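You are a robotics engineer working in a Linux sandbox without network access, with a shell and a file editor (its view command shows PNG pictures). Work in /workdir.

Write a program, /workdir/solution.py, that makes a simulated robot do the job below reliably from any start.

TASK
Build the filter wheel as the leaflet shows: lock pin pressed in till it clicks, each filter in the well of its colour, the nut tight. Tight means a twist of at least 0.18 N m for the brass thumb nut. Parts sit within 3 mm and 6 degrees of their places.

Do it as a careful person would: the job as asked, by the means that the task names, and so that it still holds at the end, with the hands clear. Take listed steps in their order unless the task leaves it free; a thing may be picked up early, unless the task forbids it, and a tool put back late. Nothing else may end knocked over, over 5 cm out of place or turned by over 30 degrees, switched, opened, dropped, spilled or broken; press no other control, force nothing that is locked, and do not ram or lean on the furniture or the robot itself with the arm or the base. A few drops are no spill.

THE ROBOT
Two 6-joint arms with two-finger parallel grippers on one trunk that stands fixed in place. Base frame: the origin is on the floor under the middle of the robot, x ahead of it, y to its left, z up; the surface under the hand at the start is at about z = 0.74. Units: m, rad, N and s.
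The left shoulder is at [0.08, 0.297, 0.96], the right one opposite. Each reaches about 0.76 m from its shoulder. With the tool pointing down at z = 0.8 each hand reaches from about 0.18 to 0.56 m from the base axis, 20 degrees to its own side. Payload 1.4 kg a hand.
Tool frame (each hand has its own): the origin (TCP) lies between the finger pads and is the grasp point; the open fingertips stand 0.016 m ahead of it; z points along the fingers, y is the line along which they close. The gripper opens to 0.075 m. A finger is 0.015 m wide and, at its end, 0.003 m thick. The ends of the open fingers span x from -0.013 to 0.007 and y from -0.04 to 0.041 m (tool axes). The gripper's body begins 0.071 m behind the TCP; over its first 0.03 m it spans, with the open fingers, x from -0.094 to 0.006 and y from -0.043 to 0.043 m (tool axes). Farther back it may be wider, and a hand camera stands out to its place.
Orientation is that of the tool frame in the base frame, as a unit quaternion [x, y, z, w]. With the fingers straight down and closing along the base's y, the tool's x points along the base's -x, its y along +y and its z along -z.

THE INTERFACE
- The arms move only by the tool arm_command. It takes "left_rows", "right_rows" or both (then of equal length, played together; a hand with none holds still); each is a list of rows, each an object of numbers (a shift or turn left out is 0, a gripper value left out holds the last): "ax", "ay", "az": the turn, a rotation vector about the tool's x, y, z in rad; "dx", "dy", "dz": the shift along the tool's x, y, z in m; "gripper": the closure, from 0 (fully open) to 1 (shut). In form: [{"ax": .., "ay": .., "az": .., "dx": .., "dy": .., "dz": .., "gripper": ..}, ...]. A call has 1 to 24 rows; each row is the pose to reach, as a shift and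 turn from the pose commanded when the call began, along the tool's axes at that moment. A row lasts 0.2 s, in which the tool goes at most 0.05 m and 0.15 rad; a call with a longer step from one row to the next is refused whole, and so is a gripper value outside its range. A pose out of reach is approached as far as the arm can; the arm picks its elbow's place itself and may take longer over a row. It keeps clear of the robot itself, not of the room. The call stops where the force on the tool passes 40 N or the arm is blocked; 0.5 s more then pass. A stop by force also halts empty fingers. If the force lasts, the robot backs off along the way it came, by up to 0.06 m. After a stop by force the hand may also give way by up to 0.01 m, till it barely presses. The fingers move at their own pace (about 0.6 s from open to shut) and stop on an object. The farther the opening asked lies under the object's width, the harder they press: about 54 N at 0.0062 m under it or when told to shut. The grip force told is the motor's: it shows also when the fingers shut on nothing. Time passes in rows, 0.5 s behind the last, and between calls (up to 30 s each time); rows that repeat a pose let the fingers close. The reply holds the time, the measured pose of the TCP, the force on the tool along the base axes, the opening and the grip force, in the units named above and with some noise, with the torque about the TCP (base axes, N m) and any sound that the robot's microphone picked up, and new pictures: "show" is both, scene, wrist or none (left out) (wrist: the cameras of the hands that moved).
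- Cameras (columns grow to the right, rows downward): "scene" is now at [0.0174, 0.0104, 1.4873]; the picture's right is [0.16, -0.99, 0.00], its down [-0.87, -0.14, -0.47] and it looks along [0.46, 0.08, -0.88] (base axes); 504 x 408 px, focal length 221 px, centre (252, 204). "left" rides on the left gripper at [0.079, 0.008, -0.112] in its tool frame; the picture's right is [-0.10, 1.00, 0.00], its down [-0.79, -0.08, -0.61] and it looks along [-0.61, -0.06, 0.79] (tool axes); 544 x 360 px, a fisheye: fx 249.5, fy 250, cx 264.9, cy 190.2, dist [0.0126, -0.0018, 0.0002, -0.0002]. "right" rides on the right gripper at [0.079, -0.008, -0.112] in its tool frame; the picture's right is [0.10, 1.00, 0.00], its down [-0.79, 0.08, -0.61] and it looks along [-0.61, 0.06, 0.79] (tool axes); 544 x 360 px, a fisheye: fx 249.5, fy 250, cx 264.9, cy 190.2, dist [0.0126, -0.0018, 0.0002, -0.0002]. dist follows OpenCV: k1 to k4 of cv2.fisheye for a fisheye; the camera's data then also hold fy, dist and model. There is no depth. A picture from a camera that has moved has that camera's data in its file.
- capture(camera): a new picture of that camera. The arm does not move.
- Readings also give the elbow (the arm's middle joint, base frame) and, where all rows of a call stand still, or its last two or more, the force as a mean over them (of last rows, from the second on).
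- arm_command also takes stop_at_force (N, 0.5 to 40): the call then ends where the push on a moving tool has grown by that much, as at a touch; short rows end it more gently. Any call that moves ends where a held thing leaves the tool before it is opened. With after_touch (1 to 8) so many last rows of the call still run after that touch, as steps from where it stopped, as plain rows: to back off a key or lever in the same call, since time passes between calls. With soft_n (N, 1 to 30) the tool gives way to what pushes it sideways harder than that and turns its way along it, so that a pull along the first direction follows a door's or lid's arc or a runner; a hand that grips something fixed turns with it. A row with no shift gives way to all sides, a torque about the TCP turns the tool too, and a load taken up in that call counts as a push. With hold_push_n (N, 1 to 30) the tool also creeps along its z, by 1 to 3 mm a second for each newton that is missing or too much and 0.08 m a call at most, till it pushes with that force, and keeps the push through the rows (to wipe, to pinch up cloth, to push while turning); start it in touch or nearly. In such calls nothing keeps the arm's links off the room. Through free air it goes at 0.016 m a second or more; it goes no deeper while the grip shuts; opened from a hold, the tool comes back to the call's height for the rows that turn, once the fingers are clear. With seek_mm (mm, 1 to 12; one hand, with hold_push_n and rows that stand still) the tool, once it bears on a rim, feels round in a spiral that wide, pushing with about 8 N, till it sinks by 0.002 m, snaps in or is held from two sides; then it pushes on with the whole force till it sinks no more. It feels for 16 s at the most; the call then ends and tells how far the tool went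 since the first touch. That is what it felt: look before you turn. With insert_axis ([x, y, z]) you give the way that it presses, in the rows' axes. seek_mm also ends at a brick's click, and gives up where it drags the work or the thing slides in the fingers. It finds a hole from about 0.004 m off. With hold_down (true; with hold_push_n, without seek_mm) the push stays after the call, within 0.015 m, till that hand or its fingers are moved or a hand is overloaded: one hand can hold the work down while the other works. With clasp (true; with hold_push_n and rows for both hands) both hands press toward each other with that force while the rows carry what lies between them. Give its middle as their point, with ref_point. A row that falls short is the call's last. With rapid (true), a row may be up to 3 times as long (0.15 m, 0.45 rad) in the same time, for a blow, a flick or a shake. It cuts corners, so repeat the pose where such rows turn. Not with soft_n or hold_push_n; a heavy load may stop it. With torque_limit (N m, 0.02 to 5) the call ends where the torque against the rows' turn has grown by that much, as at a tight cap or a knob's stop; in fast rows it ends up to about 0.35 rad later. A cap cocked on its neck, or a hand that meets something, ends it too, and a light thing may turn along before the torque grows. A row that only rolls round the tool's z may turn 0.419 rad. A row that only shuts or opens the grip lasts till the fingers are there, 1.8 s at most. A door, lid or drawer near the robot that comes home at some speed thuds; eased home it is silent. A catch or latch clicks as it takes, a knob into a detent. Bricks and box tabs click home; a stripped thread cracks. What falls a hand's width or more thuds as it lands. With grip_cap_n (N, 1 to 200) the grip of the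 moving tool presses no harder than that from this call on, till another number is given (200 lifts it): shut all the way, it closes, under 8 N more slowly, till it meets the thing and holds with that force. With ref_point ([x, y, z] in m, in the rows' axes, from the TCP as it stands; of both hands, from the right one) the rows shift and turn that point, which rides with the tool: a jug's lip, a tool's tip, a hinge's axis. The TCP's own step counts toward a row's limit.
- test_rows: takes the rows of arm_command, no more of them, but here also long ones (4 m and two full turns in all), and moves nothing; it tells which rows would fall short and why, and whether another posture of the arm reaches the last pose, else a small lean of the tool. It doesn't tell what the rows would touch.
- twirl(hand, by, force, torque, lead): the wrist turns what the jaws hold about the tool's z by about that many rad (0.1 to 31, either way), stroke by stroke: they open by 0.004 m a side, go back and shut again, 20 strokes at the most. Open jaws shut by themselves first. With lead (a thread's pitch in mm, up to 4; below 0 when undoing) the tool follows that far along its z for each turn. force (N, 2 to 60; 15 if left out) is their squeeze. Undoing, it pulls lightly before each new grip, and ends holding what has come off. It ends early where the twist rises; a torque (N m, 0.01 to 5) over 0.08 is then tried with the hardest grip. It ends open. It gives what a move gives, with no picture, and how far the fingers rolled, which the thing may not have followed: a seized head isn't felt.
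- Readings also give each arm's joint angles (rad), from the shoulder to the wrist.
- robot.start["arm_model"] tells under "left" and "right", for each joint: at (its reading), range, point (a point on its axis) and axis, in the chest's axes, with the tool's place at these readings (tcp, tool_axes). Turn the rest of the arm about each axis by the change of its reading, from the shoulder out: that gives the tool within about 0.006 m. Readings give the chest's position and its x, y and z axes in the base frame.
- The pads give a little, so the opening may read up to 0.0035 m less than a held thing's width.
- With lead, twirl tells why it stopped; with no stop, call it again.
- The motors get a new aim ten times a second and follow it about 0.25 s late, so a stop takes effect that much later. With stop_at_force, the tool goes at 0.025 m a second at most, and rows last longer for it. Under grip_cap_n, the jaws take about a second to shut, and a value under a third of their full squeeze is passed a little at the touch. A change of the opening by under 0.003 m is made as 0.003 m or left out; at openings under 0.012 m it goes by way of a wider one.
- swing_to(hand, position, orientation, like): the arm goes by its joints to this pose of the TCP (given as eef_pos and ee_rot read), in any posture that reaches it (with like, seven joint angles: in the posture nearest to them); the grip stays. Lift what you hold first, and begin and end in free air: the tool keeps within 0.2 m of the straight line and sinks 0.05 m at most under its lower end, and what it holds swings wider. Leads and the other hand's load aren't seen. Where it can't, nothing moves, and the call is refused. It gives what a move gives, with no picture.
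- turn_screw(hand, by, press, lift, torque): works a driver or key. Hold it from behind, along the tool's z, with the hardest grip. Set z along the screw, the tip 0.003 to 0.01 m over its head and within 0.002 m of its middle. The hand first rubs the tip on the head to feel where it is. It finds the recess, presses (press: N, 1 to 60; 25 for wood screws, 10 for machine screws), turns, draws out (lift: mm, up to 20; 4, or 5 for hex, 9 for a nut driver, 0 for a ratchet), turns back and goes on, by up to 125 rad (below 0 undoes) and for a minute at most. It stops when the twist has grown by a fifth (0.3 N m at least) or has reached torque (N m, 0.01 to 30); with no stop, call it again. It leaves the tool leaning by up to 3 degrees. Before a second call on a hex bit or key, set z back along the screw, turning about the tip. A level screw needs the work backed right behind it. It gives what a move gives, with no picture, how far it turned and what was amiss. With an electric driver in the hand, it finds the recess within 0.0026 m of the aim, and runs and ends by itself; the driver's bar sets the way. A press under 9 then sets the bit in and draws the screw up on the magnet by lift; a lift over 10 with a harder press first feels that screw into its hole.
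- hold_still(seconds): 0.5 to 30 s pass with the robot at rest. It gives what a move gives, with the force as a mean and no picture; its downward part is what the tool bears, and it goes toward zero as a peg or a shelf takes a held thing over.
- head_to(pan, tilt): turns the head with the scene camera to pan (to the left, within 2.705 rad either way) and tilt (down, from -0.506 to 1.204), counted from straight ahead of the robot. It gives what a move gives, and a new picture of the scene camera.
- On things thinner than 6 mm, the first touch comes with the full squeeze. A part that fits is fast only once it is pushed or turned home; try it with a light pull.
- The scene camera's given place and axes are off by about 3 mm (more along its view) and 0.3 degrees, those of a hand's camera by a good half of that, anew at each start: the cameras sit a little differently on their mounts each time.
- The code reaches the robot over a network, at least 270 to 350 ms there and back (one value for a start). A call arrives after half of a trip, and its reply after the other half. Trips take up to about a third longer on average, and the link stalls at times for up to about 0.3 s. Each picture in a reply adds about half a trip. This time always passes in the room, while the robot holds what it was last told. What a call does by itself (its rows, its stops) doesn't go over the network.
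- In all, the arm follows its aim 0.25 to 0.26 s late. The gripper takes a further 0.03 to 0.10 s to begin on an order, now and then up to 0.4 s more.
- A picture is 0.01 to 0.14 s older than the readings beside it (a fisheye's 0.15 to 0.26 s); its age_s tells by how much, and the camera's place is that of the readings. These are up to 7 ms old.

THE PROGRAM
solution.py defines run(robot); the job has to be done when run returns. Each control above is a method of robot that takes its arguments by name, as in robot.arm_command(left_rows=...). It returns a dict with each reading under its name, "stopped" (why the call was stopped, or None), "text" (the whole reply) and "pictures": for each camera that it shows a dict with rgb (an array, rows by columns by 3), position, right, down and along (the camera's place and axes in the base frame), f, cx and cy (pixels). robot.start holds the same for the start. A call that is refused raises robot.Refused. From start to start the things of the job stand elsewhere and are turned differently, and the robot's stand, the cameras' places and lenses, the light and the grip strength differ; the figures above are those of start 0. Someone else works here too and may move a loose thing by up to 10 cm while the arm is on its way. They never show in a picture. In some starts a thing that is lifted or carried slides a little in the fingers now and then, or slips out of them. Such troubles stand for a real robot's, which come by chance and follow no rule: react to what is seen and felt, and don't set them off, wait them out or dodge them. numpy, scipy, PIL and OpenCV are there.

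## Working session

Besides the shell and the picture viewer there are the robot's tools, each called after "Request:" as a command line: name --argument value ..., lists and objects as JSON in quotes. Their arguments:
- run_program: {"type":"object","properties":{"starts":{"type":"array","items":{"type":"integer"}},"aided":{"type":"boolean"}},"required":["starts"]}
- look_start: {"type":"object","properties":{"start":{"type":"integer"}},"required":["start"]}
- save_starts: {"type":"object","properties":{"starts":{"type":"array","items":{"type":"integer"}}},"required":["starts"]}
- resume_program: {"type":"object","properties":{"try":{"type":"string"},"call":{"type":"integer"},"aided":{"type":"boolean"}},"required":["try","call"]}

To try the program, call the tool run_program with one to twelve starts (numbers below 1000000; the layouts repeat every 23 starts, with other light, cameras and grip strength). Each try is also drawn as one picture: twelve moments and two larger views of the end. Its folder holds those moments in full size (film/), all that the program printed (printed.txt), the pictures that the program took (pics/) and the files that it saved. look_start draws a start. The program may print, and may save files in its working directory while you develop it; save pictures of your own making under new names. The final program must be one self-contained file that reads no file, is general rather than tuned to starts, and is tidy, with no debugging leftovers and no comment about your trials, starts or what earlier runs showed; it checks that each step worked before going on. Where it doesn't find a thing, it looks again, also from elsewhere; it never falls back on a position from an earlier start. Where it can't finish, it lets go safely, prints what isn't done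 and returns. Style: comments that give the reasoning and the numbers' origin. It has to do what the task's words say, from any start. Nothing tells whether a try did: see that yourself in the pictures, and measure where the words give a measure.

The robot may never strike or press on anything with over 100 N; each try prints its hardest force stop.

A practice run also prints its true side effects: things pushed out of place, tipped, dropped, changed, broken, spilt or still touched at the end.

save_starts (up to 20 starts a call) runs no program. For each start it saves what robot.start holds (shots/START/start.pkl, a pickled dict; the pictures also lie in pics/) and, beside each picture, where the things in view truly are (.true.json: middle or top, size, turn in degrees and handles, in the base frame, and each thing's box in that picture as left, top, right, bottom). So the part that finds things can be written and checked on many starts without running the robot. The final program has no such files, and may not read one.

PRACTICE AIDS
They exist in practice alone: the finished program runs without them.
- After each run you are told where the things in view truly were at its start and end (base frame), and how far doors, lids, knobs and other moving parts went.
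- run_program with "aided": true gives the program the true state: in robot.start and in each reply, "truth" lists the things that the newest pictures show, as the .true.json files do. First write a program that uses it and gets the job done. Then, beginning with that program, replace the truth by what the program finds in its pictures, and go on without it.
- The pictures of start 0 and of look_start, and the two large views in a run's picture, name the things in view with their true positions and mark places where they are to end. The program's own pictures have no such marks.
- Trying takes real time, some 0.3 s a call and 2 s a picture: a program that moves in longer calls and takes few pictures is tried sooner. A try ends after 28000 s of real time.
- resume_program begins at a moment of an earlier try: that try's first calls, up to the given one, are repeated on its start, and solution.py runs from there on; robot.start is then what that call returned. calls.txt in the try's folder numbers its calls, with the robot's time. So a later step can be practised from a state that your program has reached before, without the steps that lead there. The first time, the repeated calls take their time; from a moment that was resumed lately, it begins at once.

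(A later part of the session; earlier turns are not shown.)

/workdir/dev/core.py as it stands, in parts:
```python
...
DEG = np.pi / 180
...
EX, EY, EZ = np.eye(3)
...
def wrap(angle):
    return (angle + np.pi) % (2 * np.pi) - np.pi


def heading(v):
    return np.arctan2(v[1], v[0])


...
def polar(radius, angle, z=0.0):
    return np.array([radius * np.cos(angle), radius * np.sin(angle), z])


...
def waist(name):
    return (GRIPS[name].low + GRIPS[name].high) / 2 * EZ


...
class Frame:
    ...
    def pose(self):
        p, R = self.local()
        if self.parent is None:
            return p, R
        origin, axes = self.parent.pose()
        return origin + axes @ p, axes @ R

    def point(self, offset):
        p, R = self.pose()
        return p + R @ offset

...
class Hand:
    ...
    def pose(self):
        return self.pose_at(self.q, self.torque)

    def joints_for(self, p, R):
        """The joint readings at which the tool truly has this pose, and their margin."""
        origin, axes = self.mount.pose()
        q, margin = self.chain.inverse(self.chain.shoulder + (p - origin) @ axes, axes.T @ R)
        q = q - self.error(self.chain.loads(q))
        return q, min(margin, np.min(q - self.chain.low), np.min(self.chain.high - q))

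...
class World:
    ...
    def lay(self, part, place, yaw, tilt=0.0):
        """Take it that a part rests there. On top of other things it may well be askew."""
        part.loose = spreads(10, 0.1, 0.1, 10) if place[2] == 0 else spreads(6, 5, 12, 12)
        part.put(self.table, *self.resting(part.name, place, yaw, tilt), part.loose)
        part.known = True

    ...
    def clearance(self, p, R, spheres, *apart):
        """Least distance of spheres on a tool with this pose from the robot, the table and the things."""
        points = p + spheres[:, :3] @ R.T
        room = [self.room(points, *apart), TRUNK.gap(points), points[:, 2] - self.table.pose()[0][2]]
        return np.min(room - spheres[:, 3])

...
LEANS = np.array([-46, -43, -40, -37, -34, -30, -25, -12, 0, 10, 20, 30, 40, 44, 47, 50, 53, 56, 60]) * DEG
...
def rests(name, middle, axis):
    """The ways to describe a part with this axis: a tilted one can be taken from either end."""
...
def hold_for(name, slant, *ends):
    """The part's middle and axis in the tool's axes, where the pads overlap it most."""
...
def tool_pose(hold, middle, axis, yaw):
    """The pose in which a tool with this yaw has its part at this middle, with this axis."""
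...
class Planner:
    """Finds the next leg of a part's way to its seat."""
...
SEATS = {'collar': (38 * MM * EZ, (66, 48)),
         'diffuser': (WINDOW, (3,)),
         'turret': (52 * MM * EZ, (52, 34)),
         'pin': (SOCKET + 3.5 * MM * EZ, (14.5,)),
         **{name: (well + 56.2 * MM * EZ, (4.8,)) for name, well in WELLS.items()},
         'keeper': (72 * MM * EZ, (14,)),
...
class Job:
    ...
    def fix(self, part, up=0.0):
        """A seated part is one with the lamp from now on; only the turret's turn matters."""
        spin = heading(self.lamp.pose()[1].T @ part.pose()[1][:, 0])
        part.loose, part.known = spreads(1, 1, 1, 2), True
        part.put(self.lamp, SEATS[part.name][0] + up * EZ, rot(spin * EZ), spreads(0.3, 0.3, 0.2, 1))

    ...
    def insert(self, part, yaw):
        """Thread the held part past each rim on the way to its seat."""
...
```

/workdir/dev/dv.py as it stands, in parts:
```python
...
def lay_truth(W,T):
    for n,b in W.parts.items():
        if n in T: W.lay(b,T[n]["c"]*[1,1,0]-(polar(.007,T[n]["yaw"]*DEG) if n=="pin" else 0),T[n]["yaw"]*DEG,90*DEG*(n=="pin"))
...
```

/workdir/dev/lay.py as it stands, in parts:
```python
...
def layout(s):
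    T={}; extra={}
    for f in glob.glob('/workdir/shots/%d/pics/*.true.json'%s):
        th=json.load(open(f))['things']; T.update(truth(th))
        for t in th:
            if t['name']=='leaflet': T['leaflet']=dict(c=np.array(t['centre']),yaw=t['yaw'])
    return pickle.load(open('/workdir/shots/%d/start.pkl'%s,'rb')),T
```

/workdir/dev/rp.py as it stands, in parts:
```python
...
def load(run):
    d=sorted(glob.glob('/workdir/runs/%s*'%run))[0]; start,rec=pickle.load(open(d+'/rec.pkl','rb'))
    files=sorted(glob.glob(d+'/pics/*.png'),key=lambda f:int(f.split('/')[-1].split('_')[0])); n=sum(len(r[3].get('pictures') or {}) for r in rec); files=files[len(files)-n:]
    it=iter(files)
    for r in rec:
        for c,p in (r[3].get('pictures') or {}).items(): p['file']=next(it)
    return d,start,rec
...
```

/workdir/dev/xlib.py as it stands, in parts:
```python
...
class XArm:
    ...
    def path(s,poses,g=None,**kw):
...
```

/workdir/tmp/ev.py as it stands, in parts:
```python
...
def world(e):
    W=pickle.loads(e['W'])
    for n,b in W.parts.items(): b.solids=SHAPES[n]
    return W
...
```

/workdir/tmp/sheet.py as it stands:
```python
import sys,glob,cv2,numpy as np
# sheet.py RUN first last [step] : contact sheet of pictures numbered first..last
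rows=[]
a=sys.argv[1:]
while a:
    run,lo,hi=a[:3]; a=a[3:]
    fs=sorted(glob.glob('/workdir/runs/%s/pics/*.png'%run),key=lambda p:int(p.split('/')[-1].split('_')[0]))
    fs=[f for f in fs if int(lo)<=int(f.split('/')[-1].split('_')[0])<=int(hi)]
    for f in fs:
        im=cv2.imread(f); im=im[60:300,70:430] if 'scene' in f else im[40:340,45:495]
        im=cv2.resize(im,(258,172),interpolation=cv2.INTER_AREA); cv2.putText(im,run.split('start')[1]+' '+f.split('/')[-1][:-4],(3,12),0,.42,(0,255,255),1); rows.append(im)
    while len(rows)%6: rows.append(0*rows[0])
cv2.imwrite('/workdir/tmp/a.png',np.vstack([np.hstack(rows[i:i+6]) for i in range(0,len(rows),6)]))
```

View /workdir/tmp/a.png

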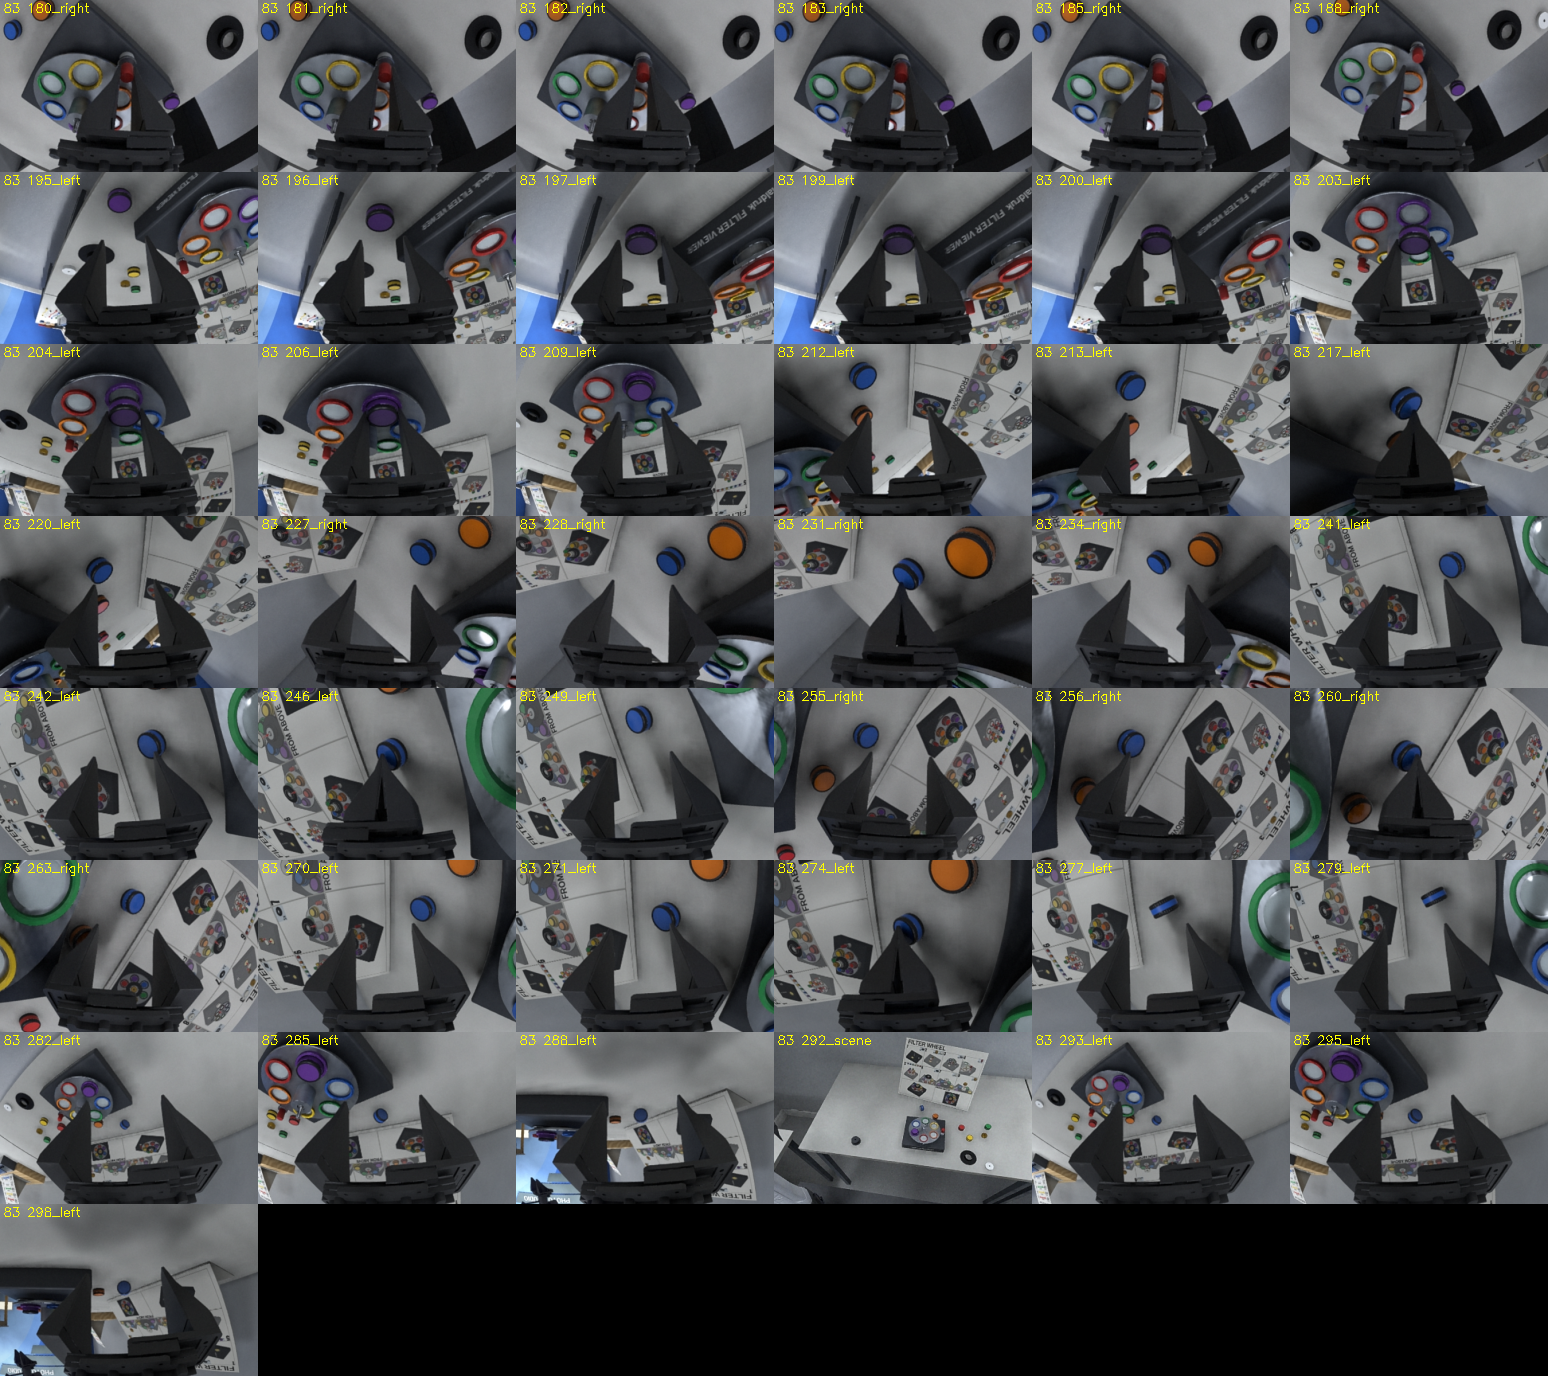

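```bash
cd /workdir && python tmp/sheet.py 050_start83 330 420; for r in 038_start14 039_start37; do ./L $r | grep -E -A3 'SLIDE' | cut -c1-190; done; cat runs/042_start60/printed.txt
```

```text
 SLIDE left [0.01 0.04 0.  ] {'c': array([ 0.67, -0.  ,  0.75]), 'yaw': -174.0, 'tilt': 0, 'z': [0.74, 0.756]}
  confirm #190 blue 0.63 [  4.4   2.3 -10.4]
  slid [  4.4   2.3 -10.4] {'c': array([0.67, 0.02, 0.76]), 'yaw': -162.0, 'tilt': 90, 'z': [0.738, 0.774]}
STEP blue #190 err [  4.   2. -10.]
--
 SLIDE left [-0.07  0.12  0.  ] {'c': array([0.67, 0.02, 0.76]), 'yaw': -161.0, 'tilt': 90, 'z': [0.734, 0.778]}
  confirm #222 blue 0.49 [1.7 4.6 5.1]
  slid [1.7 4.6 5.1] {'c': array([0.66, 0.04, 0.75]), 'yaw': -165.0, 'tilt': 180, 'z': [0.74, 0.756]}
STEP blue #222 err [2. 5. 5.]
 SLIDE left [-0.02  0.14  0.  ] {'c': array([0.66, 0.04, 0.75]), 'yaw': -165.0, 'tilt': 180, 'z': [0.74, 0.756]}
  confirm #226 blue 0.57 [3.2 6.9 5.1]
  confirm #227 blue 0.64 [2.8 7.  5.1]
  slid [2.9 7.4 5. ] {'c': array([0.66, 0.04, 0.75]), 'yaw': -165.0, 'tilt': 180, 'z': [0.74, 0.756]}
--
 SLIDE left [-0.02  0.14  0.  ] {'c': array([0.66, 0.04, 0.75]), 'yaw': -165.0, 'tilt': 180, 'z': [0.74, 0.756]}
  confirm #238 blue 0.25 [2.9 7.4 5. ]
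>> Setback: the blue is not where it was
RECOVER #238 the blue is not where it was
 SLIDE left [-1.04 -5.91 -0.  ] [0.01 0.04 0.  ] {'c': array([ 0.67, -0.  ,  0.75]), 'yaw': -174.0, 'tilt': 0, 'z': [0.74, 0.756]}
  slid [-7.8  3.7 -1.6] {'c': array([0.67, 0.  , 0.75]), 'yaw': -175.0, 'tilt': 0, 'z': [0.74, 0.756]}
STEP blue #221 err [-8.  4. -2.]
 SLIDE left [-1.04 -5.91 -0.  ] [0.01 0.04 0.  ] {'c': array([0.67, 0.  , 0.75]), 'yaw': -175.0, 'tilt': 0, 'z': [0.74, 0.756]}
  slid [-7.6  3.7 -1.6] {'c': array([0.67, 0.  , 0.75]), 'yaw': -176.0, 'tilt': 0, 'z': [0.74, 0.756]}
STEP blue #232 err [-8.  4. -2.]
 SLIDE right [ 1.04  5.91 -0.  ] [-0.01 -0.04  0.  ] {'c': array([0.67, 0.  , 0.75]), 'yaw': -176.0, 'tilt': 0, 'z': [0.74, 0.756]}
  slid [-8.4  3.8 -1.5] {'c': array([ 0.67, -0.01,  0.75]), 'yaw': -176.0, 'tilt': 0, 'z': [0.74, 0.756]}
STEP blue #245 err [-8.  4. -2.]
 SLIDE left [-1.04 -5.91 -0.  ] [0.01 0.04 0.  ] {'c': array([ 0.67, -0.01,  0.75]), 'yaw': -176.0, 'tilt': 0, 'z': [0.74, 0.756]}
  slid [-8.2  3.2 -1.7] {'c': array([ 0.66, -0.02,  0.75]), 'yaw': -176.0, 'tilt': 0, 'z': [0.74, 0.756]}
STEP blue #258 err [-8.  3. -2.]
 grip right merit 0.6 tilt 0>0 to [0.53 0.04 0.8 ]
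The pin has clicked, under a push of 19 N.
The nut is tight: the wrist reads 0.40 N m.
The filter wheel is built.
```

View /workdir/tmp/a.png

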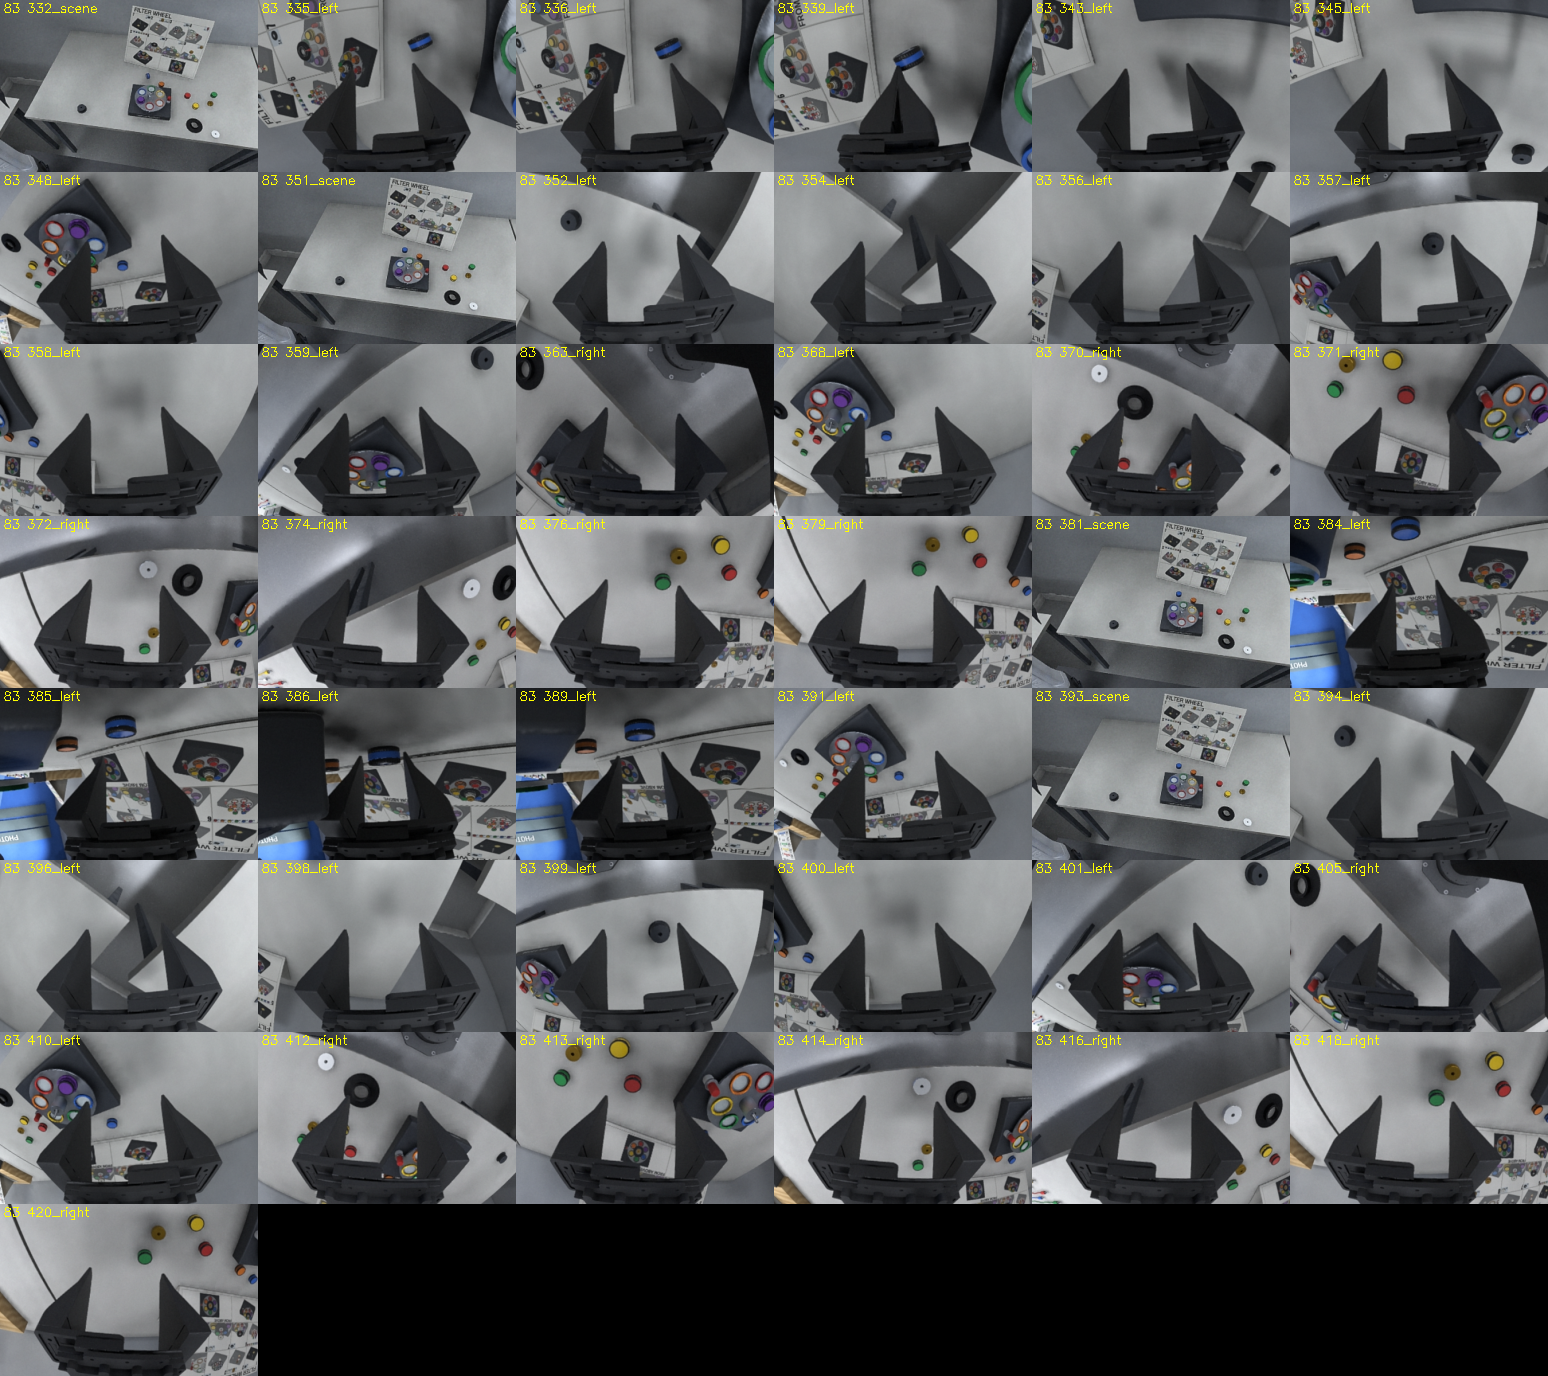

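```bash
cd /workdir; cat dev/pp.py; cat dev/lay.py | head -40; ls tmp/*.py | tr '\n' ' '
```

```text
"""python dev/pp.py RUN:call[,call] ... [-c box] [-s scale] [-n cols]: plain pictures -> tmp/a.png"""
import sys; sys.path.insert(0,'/workdir/dev')
from rp import *
a=sys.argv[1:]; o={'-c':'0,0,544,360','-s':'1','-n':'3'}
for k in list(o):
    if k in a: i=a.index(k); o[k]=a[i+1]; del a[i:i+2]
x0,y0,x1,y1=map(int,o['-c'].split(',')); s=float(o['-s']); ims=[]
for spec in a:
    run,calls=spec.split(':'); d,start,rec=load(run); rec={r[0]:r for r in rec}
    for n in map(int,calls.split(',')):
        for c,p in (rec[n][3].get('pictures') or {}).items():
            im=np.zeros((408,544,3),np.uint8); q=rgb(p)[...,::-1]; im[:q.shape[0],:q.shape[1]]=q
            im=cv2.resize(im[y0:y1,x0:x1],None,fx=s,fy=s,interpolation=cv2.INTER_CUBIC); cv2.putText(im,'%s:%d'%(run[9:],n),(4,16),0,.5,(0,0,255),1); ims.append(im)
montage(ims,int(o['-n']),'/workdir/tmp/a.png')
from dv import *
import json,glob
def layout(s):
    T={}; extra={}
    for f in glob.glob('/workdir/shots/%d/pics/*.true.json'%s):
        th=json.load(open(f))['things']; T.update(truth(th))
        for t in th:
            if t['name']=='leaflet': T['leaflet']=dict(c=np.array(t['centre']),yaw=t['yaw'])
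    return pickle.load(open('/workdir/shots/%d/start.pkl'%s,'rb')),T
tmp/a2.py tmp/aims.py tmp/b1.py tmp/b2.py tmp/ba.py tmp/bl.py tmp/c1.py tmp/c2.py tmp/c3.py tmp/cf1.py tmp/col.py tmp/ds.py tmp/e1.py tmp/e10.py tmp/e11.py tmp/e12.py tmp/e13.py tmp/e14.py tmp/e2.py tmp/e3.py tmp/e4.py tmp/ed.py tmp/em.py tmp/em2.py tmp/em3.py tmp/ev.py tmp/f_job_old.py tmp/fake62.py tmp/fc1.py tmp/fc2.py tmp/fc3.py tmp/fc4.py tmp/fing.py tmp/fing2.py tmp/k.py tmp/last.py tmp/last2.py tmp/m.py tmp/mk.py tmp/mk2.py tmp/mv.py tmp/mv2.py tmp/nt0.py tmp/nt2.py tmp/nt3.py tmp/nt4.py tmp/nt5.py tmp/nt6.py tmp/nt7.py tmp/ov.py tmp/p5.py tmp/pin1.py tmp/pin62.py tmp/pin62b.py tmp/pinlen.py tmp/pv.py tmp/r1.py tmp/rep.py tmp/s.py tmp/s1.py tmp/s2.py tmp/se.py tmp/se3.py tmp/se4.py tmp/sheet.py tmp/sl.py tmp/sl2.py tmp/sol_040.py tmp/sol_043.py tmp/sol_047.py tmp/st1.py tmp/st2.py tmp/sv1.py tmp/sv2.py tmp/sv3.py tmp/sv4.py tmp/sv5.py tmp/t1.py tmp/t2.py tmp/t3.py tmp/t3p.py tmp/t4.py tmp/t5.py tmp/t6.py tmp/t8.py tmp/t9.py tmp/tr.py tmp/tv.py tmp/zoom.py 
```

```bash
cd /workdir && cat > tmp/reach1.py <<'EOF'
import sys; sys.path.insert(0,'/workdir/dev')
from lay import *
def setup(s,upto):
    start,T=layout(s); job=Job(type('R',(),dict(start=start))); W=job.world
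    lay_truth(W,T)
    if 'leaflet' in T:
        y=wrap((T['leaflet']['yaw']+90)*DEG); W.lay(W.parts['leaflet'],T['leaflet']['c']*[1,1,0]-polar(.076,y),y)
    W.lay(W.parts['floor'],np.array([.25,0,0]),0)
    for n in SEATS:
        if n==upto: break
        p=W.parts[n]; p.R=job.lamp.pose()[1]; job.fix(p)
    return job,T
if __name__=='__main__':
  for upto in ('collar','blue'):
    job,T=setup(14,upto); b=job.parts['blue']; print(upto,job.parts['leaflet'].known,job.parts['leaflet'].pose()[0],b.pose()[0])
    P=Planner(job.arms,b); rest=rests('blue',b.point(waist('blue')),EZ)[0]
    for arm in job.arms:
        for lean in LEANS[LEANS>.6]:
            hold=hold_for('blue',lean,rest); row=[]
            for d in range(-30,31,5):
                yaw=heading(rest.middle-arm.chain.shoulder)+d*DEG; p,R=tool_pose(hold,rest.middle,EZ,yaw)
                m=arm.hand.joints_for(p,R)[1]; c=job.world.clearance(p,R,P.spheres,b)
                row.append('%4.0f/%3.0f%s'%(m*100,c*1e3,'*' if m>.02 and c>0 else ' '))
            print(arm.side[0],'%2.0f'%(lean/DEG),*row)
EOF
python tmp/reach1.py
```

```text
collar False [0. 0. 0.] [ 0.67 -0.    0.74]
l 40  -44/ -2   -39/ -4   -35/ -4   -31/ -4   -29/ -4   -27/ -4   -27/ -4   -27/ -4   -29/ -4   -31/ -4   -35/ -4   -39/ -9   -44/ -8 
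l 44  -30/  1   -24/ -7   -19/-14   -16/-14   -13/-14   -11/-14   -11/-14   -11/-14   -13/-14   -16/-14   -19/-14   -24/-14   -30/-14 
l 47  -20/  3   -14/ -6    -9/-15    -5/-22    -2/-22    -0/-22     0/-22    -0/-22    -2/-22    -5/-22    -9/-22   -14/-22   -20/-22 
l 50  -11/  4    -4/ -5     1/-14     5/-23     8/-30    10/-30    11/-30    10/-30     8/-30     5/-30     1/-30    -4/-30   -11/-30 
l 53   -2/ -2     5/ -4    11/-13    15/-23    18/-33    20/-37    21/-37    20/-37    18/-37    15/-37    11/-37     5/-37    -2/-37 
l 56    6/ -7    14/ -8    20/-12    24/-22    28/-33    30/-39    30/-39    30/-39    28/-39    24/-39    20/-39    14/-39     6/-39 
l 60   16/-18    24/-18    30/-18    35/-22    38/-29    41/-29    41/-29    41/-29    38/-29    35/-29    30/-29    24/-29    16/-29 
r 40  -43/ -7   -38/ -9   -34/-10   -31/ -6   -28/ -4   -27/ -4   -26/ -4   -27/ -4   -28/ -4   -31/ -4   -34/ -4   -38/ -4   -43/ -4 
r 44  -29/-14   -23/-14   -19/-14   -15/-14   -12/-14   -11/-14   -10/-14   -11/-14   -12/-14   -15/-14   -19/-14   -23/-14   -29/-14 
r 47  -20/-22   -13/-22    -8/-22    -4/-22    -1/-22     0/-22     1/-22     0/-22    -1/-22    -4/-22    -8/-22   -13/-22   -20/-20 
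r 50  -10/-30    -4/-30     2/-30     6/-30     9/-30    11/-30    11/-30    11/-30     9/-30     6/-30     2/-30    -4/-27   -10/-19 
r 53   -1/-37     6/-37    12/-37    16/-37    19/-37    21/-37    22/-37    21/-37    19/-37    16/-37    12/-35     6/-26    -1/-18 
r 56    7/-39    14/-39    20/-39    25/-39    28/-39    30/-39    31/-39    30/-39    28/-39    25/-39    20/-35    14/-25     7/-17 
r 60   17/-29    25/-29    31/-29    36/-29    39/-29    41/-29    42/-29    41/-29    39/-29    36/-29    31/-29    25/-26    17/-20 
blue False [0. 0. 0.] [ 0.67 -0.    0.74]
l 40  -44/ -2   -39/ -4   -35/ -4   -31/ -4   -29/ -6   -27/-18   -27/-24   -27/-26   -29/-26   -31/-26   -35/-26   -39/-22   -44/-22 
l 44  -30/  1   -24/ -7   -19/-14   -16/-14   -13/-14   -11/-17   -11/-20   -11/-20   -13/-20   -16/-20   -19/-20   -24/-20   -30/-20 
l 47  -20/  3   -14/ -6    -9/-15    -5/-22    -2/-22    -0/-22     0/-22    -0/-22    -2/-22    -5/-22    -9/-22   -14/-22   -20/-22 
l 50  -11/  4    -4/ -5     1/-14     5/-23     8/-30    10/-30    11/-30    10/-30     8/-30     5/-30     1/-30    -4/-30   -11/-30 
l 53   -2/ -2     5/ -4    11/-13    15/-23    18/-33    20/-37    21/-37    20/-37    18/-37    15/-37    11/-37     5/-37    -2/-37 
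l 56    6/ -7    14/ -8    20/-12    24/-22    28/-33    30/-39    30/-39    30/-39    28/-39    24/-39    20/-39    14/-39     6/-39 
l 60   16/-18    24/-18    30/-18    35/-22    38/-29    41/-29    41/-29    41/-29    38/-29    35/-29    30/-29    24/-29    16/-29 
r 40  -43/-25   -38/-22   -34/-22   -31/-25   -28/-26   -27/-26   -26/-26   -27/-26   -28/-21   -31/-10   -34/ -4   -38/ -4   -43/ -4 
r 44  -29/-20   -23/-20   -19/-20   -15/-20   -12/-20   -11/-20   -10/-20   -11/-20   -12/-19   -15/-14   -19/-14   -23/-14   -29/-14 
r 47  -20/-22   -13/-22    -8/-22    -4/-22    -1/-22     0/-22     1/-22     0/-22    -1/-22    -4/-22    -8/-22   -13/-22   -20/-20 
r 50  -10/-30    -4/-30     2/-30     6/-30     9/-30    11/-30    11/-30    11/-30     9/-30     6/-30     2/-30    -4/-27   -10/-19 
r 53   -1/-37     6/-37    12/-37    16/-37    19/-37    21/-37    22/-37    21/-37    19/-37    16/-37    12/-35     6/-26    -1/-18 
r 56    7/-39    14/-39    20/-39    25/-39    28/-39    30/-39    31/-39    30/-39    28/-39    25/-39    20/-35    14/-25     7/-17 
r 60   17/-29    25/-29    31/-29    36/-29    39/-29    41/-29    42/-29    41/-29    39/-29    36/-29    31/-29    25/-26    17/-20 
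```

```bash
cd /workdir && cat > tmp/dr.py <<'EOF'
import sys; sys.path.insert(0,'/workdir/dev')
from rp import *
d,start,rec=load('039_start37')
for r in rec:
    if 215<=r[0]<=257 and r[1]=='arm_command':
        side='left' if 'left_rows' in r[2] else 'right'; rows=r[2][side+'_rows']; l=rows[-1]
        print(r[0],side,len(rows),'cmd %.0f'%(1e3*np.linalg.norm([l['dx'],l['dy'],l['dz']])),(np.array(r[3][side+'_eef_pos'])*1e3).round(0),r[3][side+'_ft_force'],r[3][side+'_opening'])
EOF
python tmp/dr.py | head -24; grep -h -E '^ grip|^>> Setback' runs/03[89]_*/log.txt | awk '/grip/{if(m!="")print m,f; m=$4; f=0; next} /between the fingers|not in the grip|falls short/{f=1} END{print m,f}' | sort -n | awk '{n[$1]++; k[$1]+=$2} END{for(m in n)print m,n[m],k[m]}' | sort -n | tr '\n' ';'; ls runs/050_start89/pics | grep png | tail -45 | tr '\n' ' '; cat tmp/zoom.py
```

```text
215 left 6 cmd 24 [666.  -2. 798.] [-0.1, 0.0, -0.4] 0.06
216 left 4 cmd 0 [667.  -2. 796.] [0.0, -1.0, 0.7] 0.0
217 left 24 cmd 86 [663.  -1. 764.] [0.5, 1.2, 5.9] 0.0
218 left 4 cmd 6 [664.   0. 764.] [-0.2, 0.3, 5.9] 0.0
219 left 11 cmd 36 [669.  26. 763.] [1.2, -0.8, 4.7] 0.0
220 left 11 cmd 103 [670.  26. 800.] [0.5, 0.2, 0.5] 0.0
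221 left 6 cmd 0 [669.  27. 800.] [-0.5, 0.2, 0.2] 0.0598
222 left 6 cmd 45 [668.  28. 843.] [0.2, -0.7, -0.7] 0.0598
223 left 24 cmd 32 [641.  11. 858.] [6.4, -2.8, -0.5] 0.0598
224 left 11 cmd 29 [669.   4. 856.] [0.1, 0.3, -0.5] 0.0598
225 left 8 cmd 38 [668.   4. 818.] [-0.5, -0.4, 0.4] 0.0598
226 left 6 cmd 25 [669.   5. 794.] [-0.3, 0.5, 1.3] 0.0598
227 left 4 cmd 0 [670.   5. 791.] [1.2, -0.9, -0.1] 0.0
228 left 24 cmd 87 [666.   7. 761.] [-4.4, 2.1, 7.1] 0.0
229 left 4 cmd 6 [667.   8. 761.] [-0.1, 0.8, 5.9] 0.0
230 left 11 cmd 36 [667.  44. 750.] [-2.1, 0.4, 5.6] 0.0
231 left 10 cmd 89 [667.  45. 786.] [-0.5, -0.5, -0.6] 0.0
232 left 6 cmd 0 [667.  45. 788.] [1.7, -0.1, -0.3] 0.0603
233 left 7 cmd 60 [666.  46. 845.] [-2.6, 1.0, -0.1] 0.0603
234 left 24 cmd 579 [322. 497. 948.] [-0.3, 0.2, -0.7] 0.0603
235 left 5 cmd 88 [ 250.  496. 1003.] [2.2, 1.0, 0.3] 0.0603
236 right 24 cmd 522 [ 650. -231.  853.] [-6.0, -0.4, -0.5] 0.06
237 right 10 cmd 242 [665.   9. 860.] [-4.0, -2.7, -0.1] 0.06
238 right 8 cmd 35 [666.  11. 826.] [-1.1, -0.3, 1.4] 0.06
-0.0 1 0;0.0 1 0;0.6 1 0;0.7 1 0;0.8 2 0;0.9 1 0;1.0 1 0;1.2 4 0;1.3 4 0;1.4 13 0;1.5 10 0;1.6 9 0;1.7 11 0;1.8 16 0;1.9 13 0;2.0 46 0;2.1 35 0;2.2 29 0;2.3 20 0;2.4 32 0;2.5 10 0;2.6 10 0;2.7 10 0;2.8 7 0;2.9 3 0;3.0 7 0;3.1 3 0;3.2 9 0;115_left.png 117_left.png 118_left.png 119_left.png 121_left.png 122_left.png 123_left.png 124_left.png 126_left.png 127_left.png 128_left.png 130_left.png 131_left.png 132_left.png 133_left.png 135_left.png 136_left.png 137_left.png 138_left.png 140_left.png 141_left.png 142_left.png 143_left.png 145_left.png 146_left.png 148_left.png 150_left.png 153_left.png 155_left.png 157_left.png 159_left.png 161_left.png 164_left.png 166_left.png 168_left.png 170_left.png 172_left.png 175_left.png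 177_left.png 179_left.png 181_left.png 183_left.png 186_left.png 188_left.png 190_left.png import sys,glob,cv2,numpy as np
run,lo,hi,x0,y0,x1,y1=sys.argv[1],*map(int,sys.argv[2:8]); n=int(sys.argv[8]) if len(sys.argv)>8 else 5
fs=sorted(glob.glob('/workdir/runs/%s/pics/*.png'%run),key=lambda p:int(p.split('/')[-1].split('_')[0]))
ims=[]
for f in fs:
    if lo<=int(f.split('/')[-1].split('_')[0])<=hi:
        s=1540//n/(x1-x0); im=cv2.resize(cv2.imread(f)[y0:y1,x0:x1],None,fx=s,fy=s,interpolation=cv2.INTER_CUBIC); cv2.putText(im,f.split('/')[-1][:-4],(3,im.shape[0]-6),0,.5,(0,255,255),1); ims.append(im)
while len(ims)%n: ims.append(0*ims[0])
cv2.imwrite('/workdir/tmp/a.png',np.vstack([np.hstack(ims[i:i+n]) for i in range(0,len(ims),n)]))
```

Request:
save_starts --starts '[83,89,84]'

```text
shots/83: start.pkl, pics/000_scene.true.json, pics/000_right.true.json, pics/000_left.true.json
shots/89: start.pkl, pics/000_scene.true.json, pics/000_right.true.json, pics/000_left.true.json
shots/84: start.pkl, pics/000_scene.true.json, pics/000_right.true.json, pics/000_left.true.json
```

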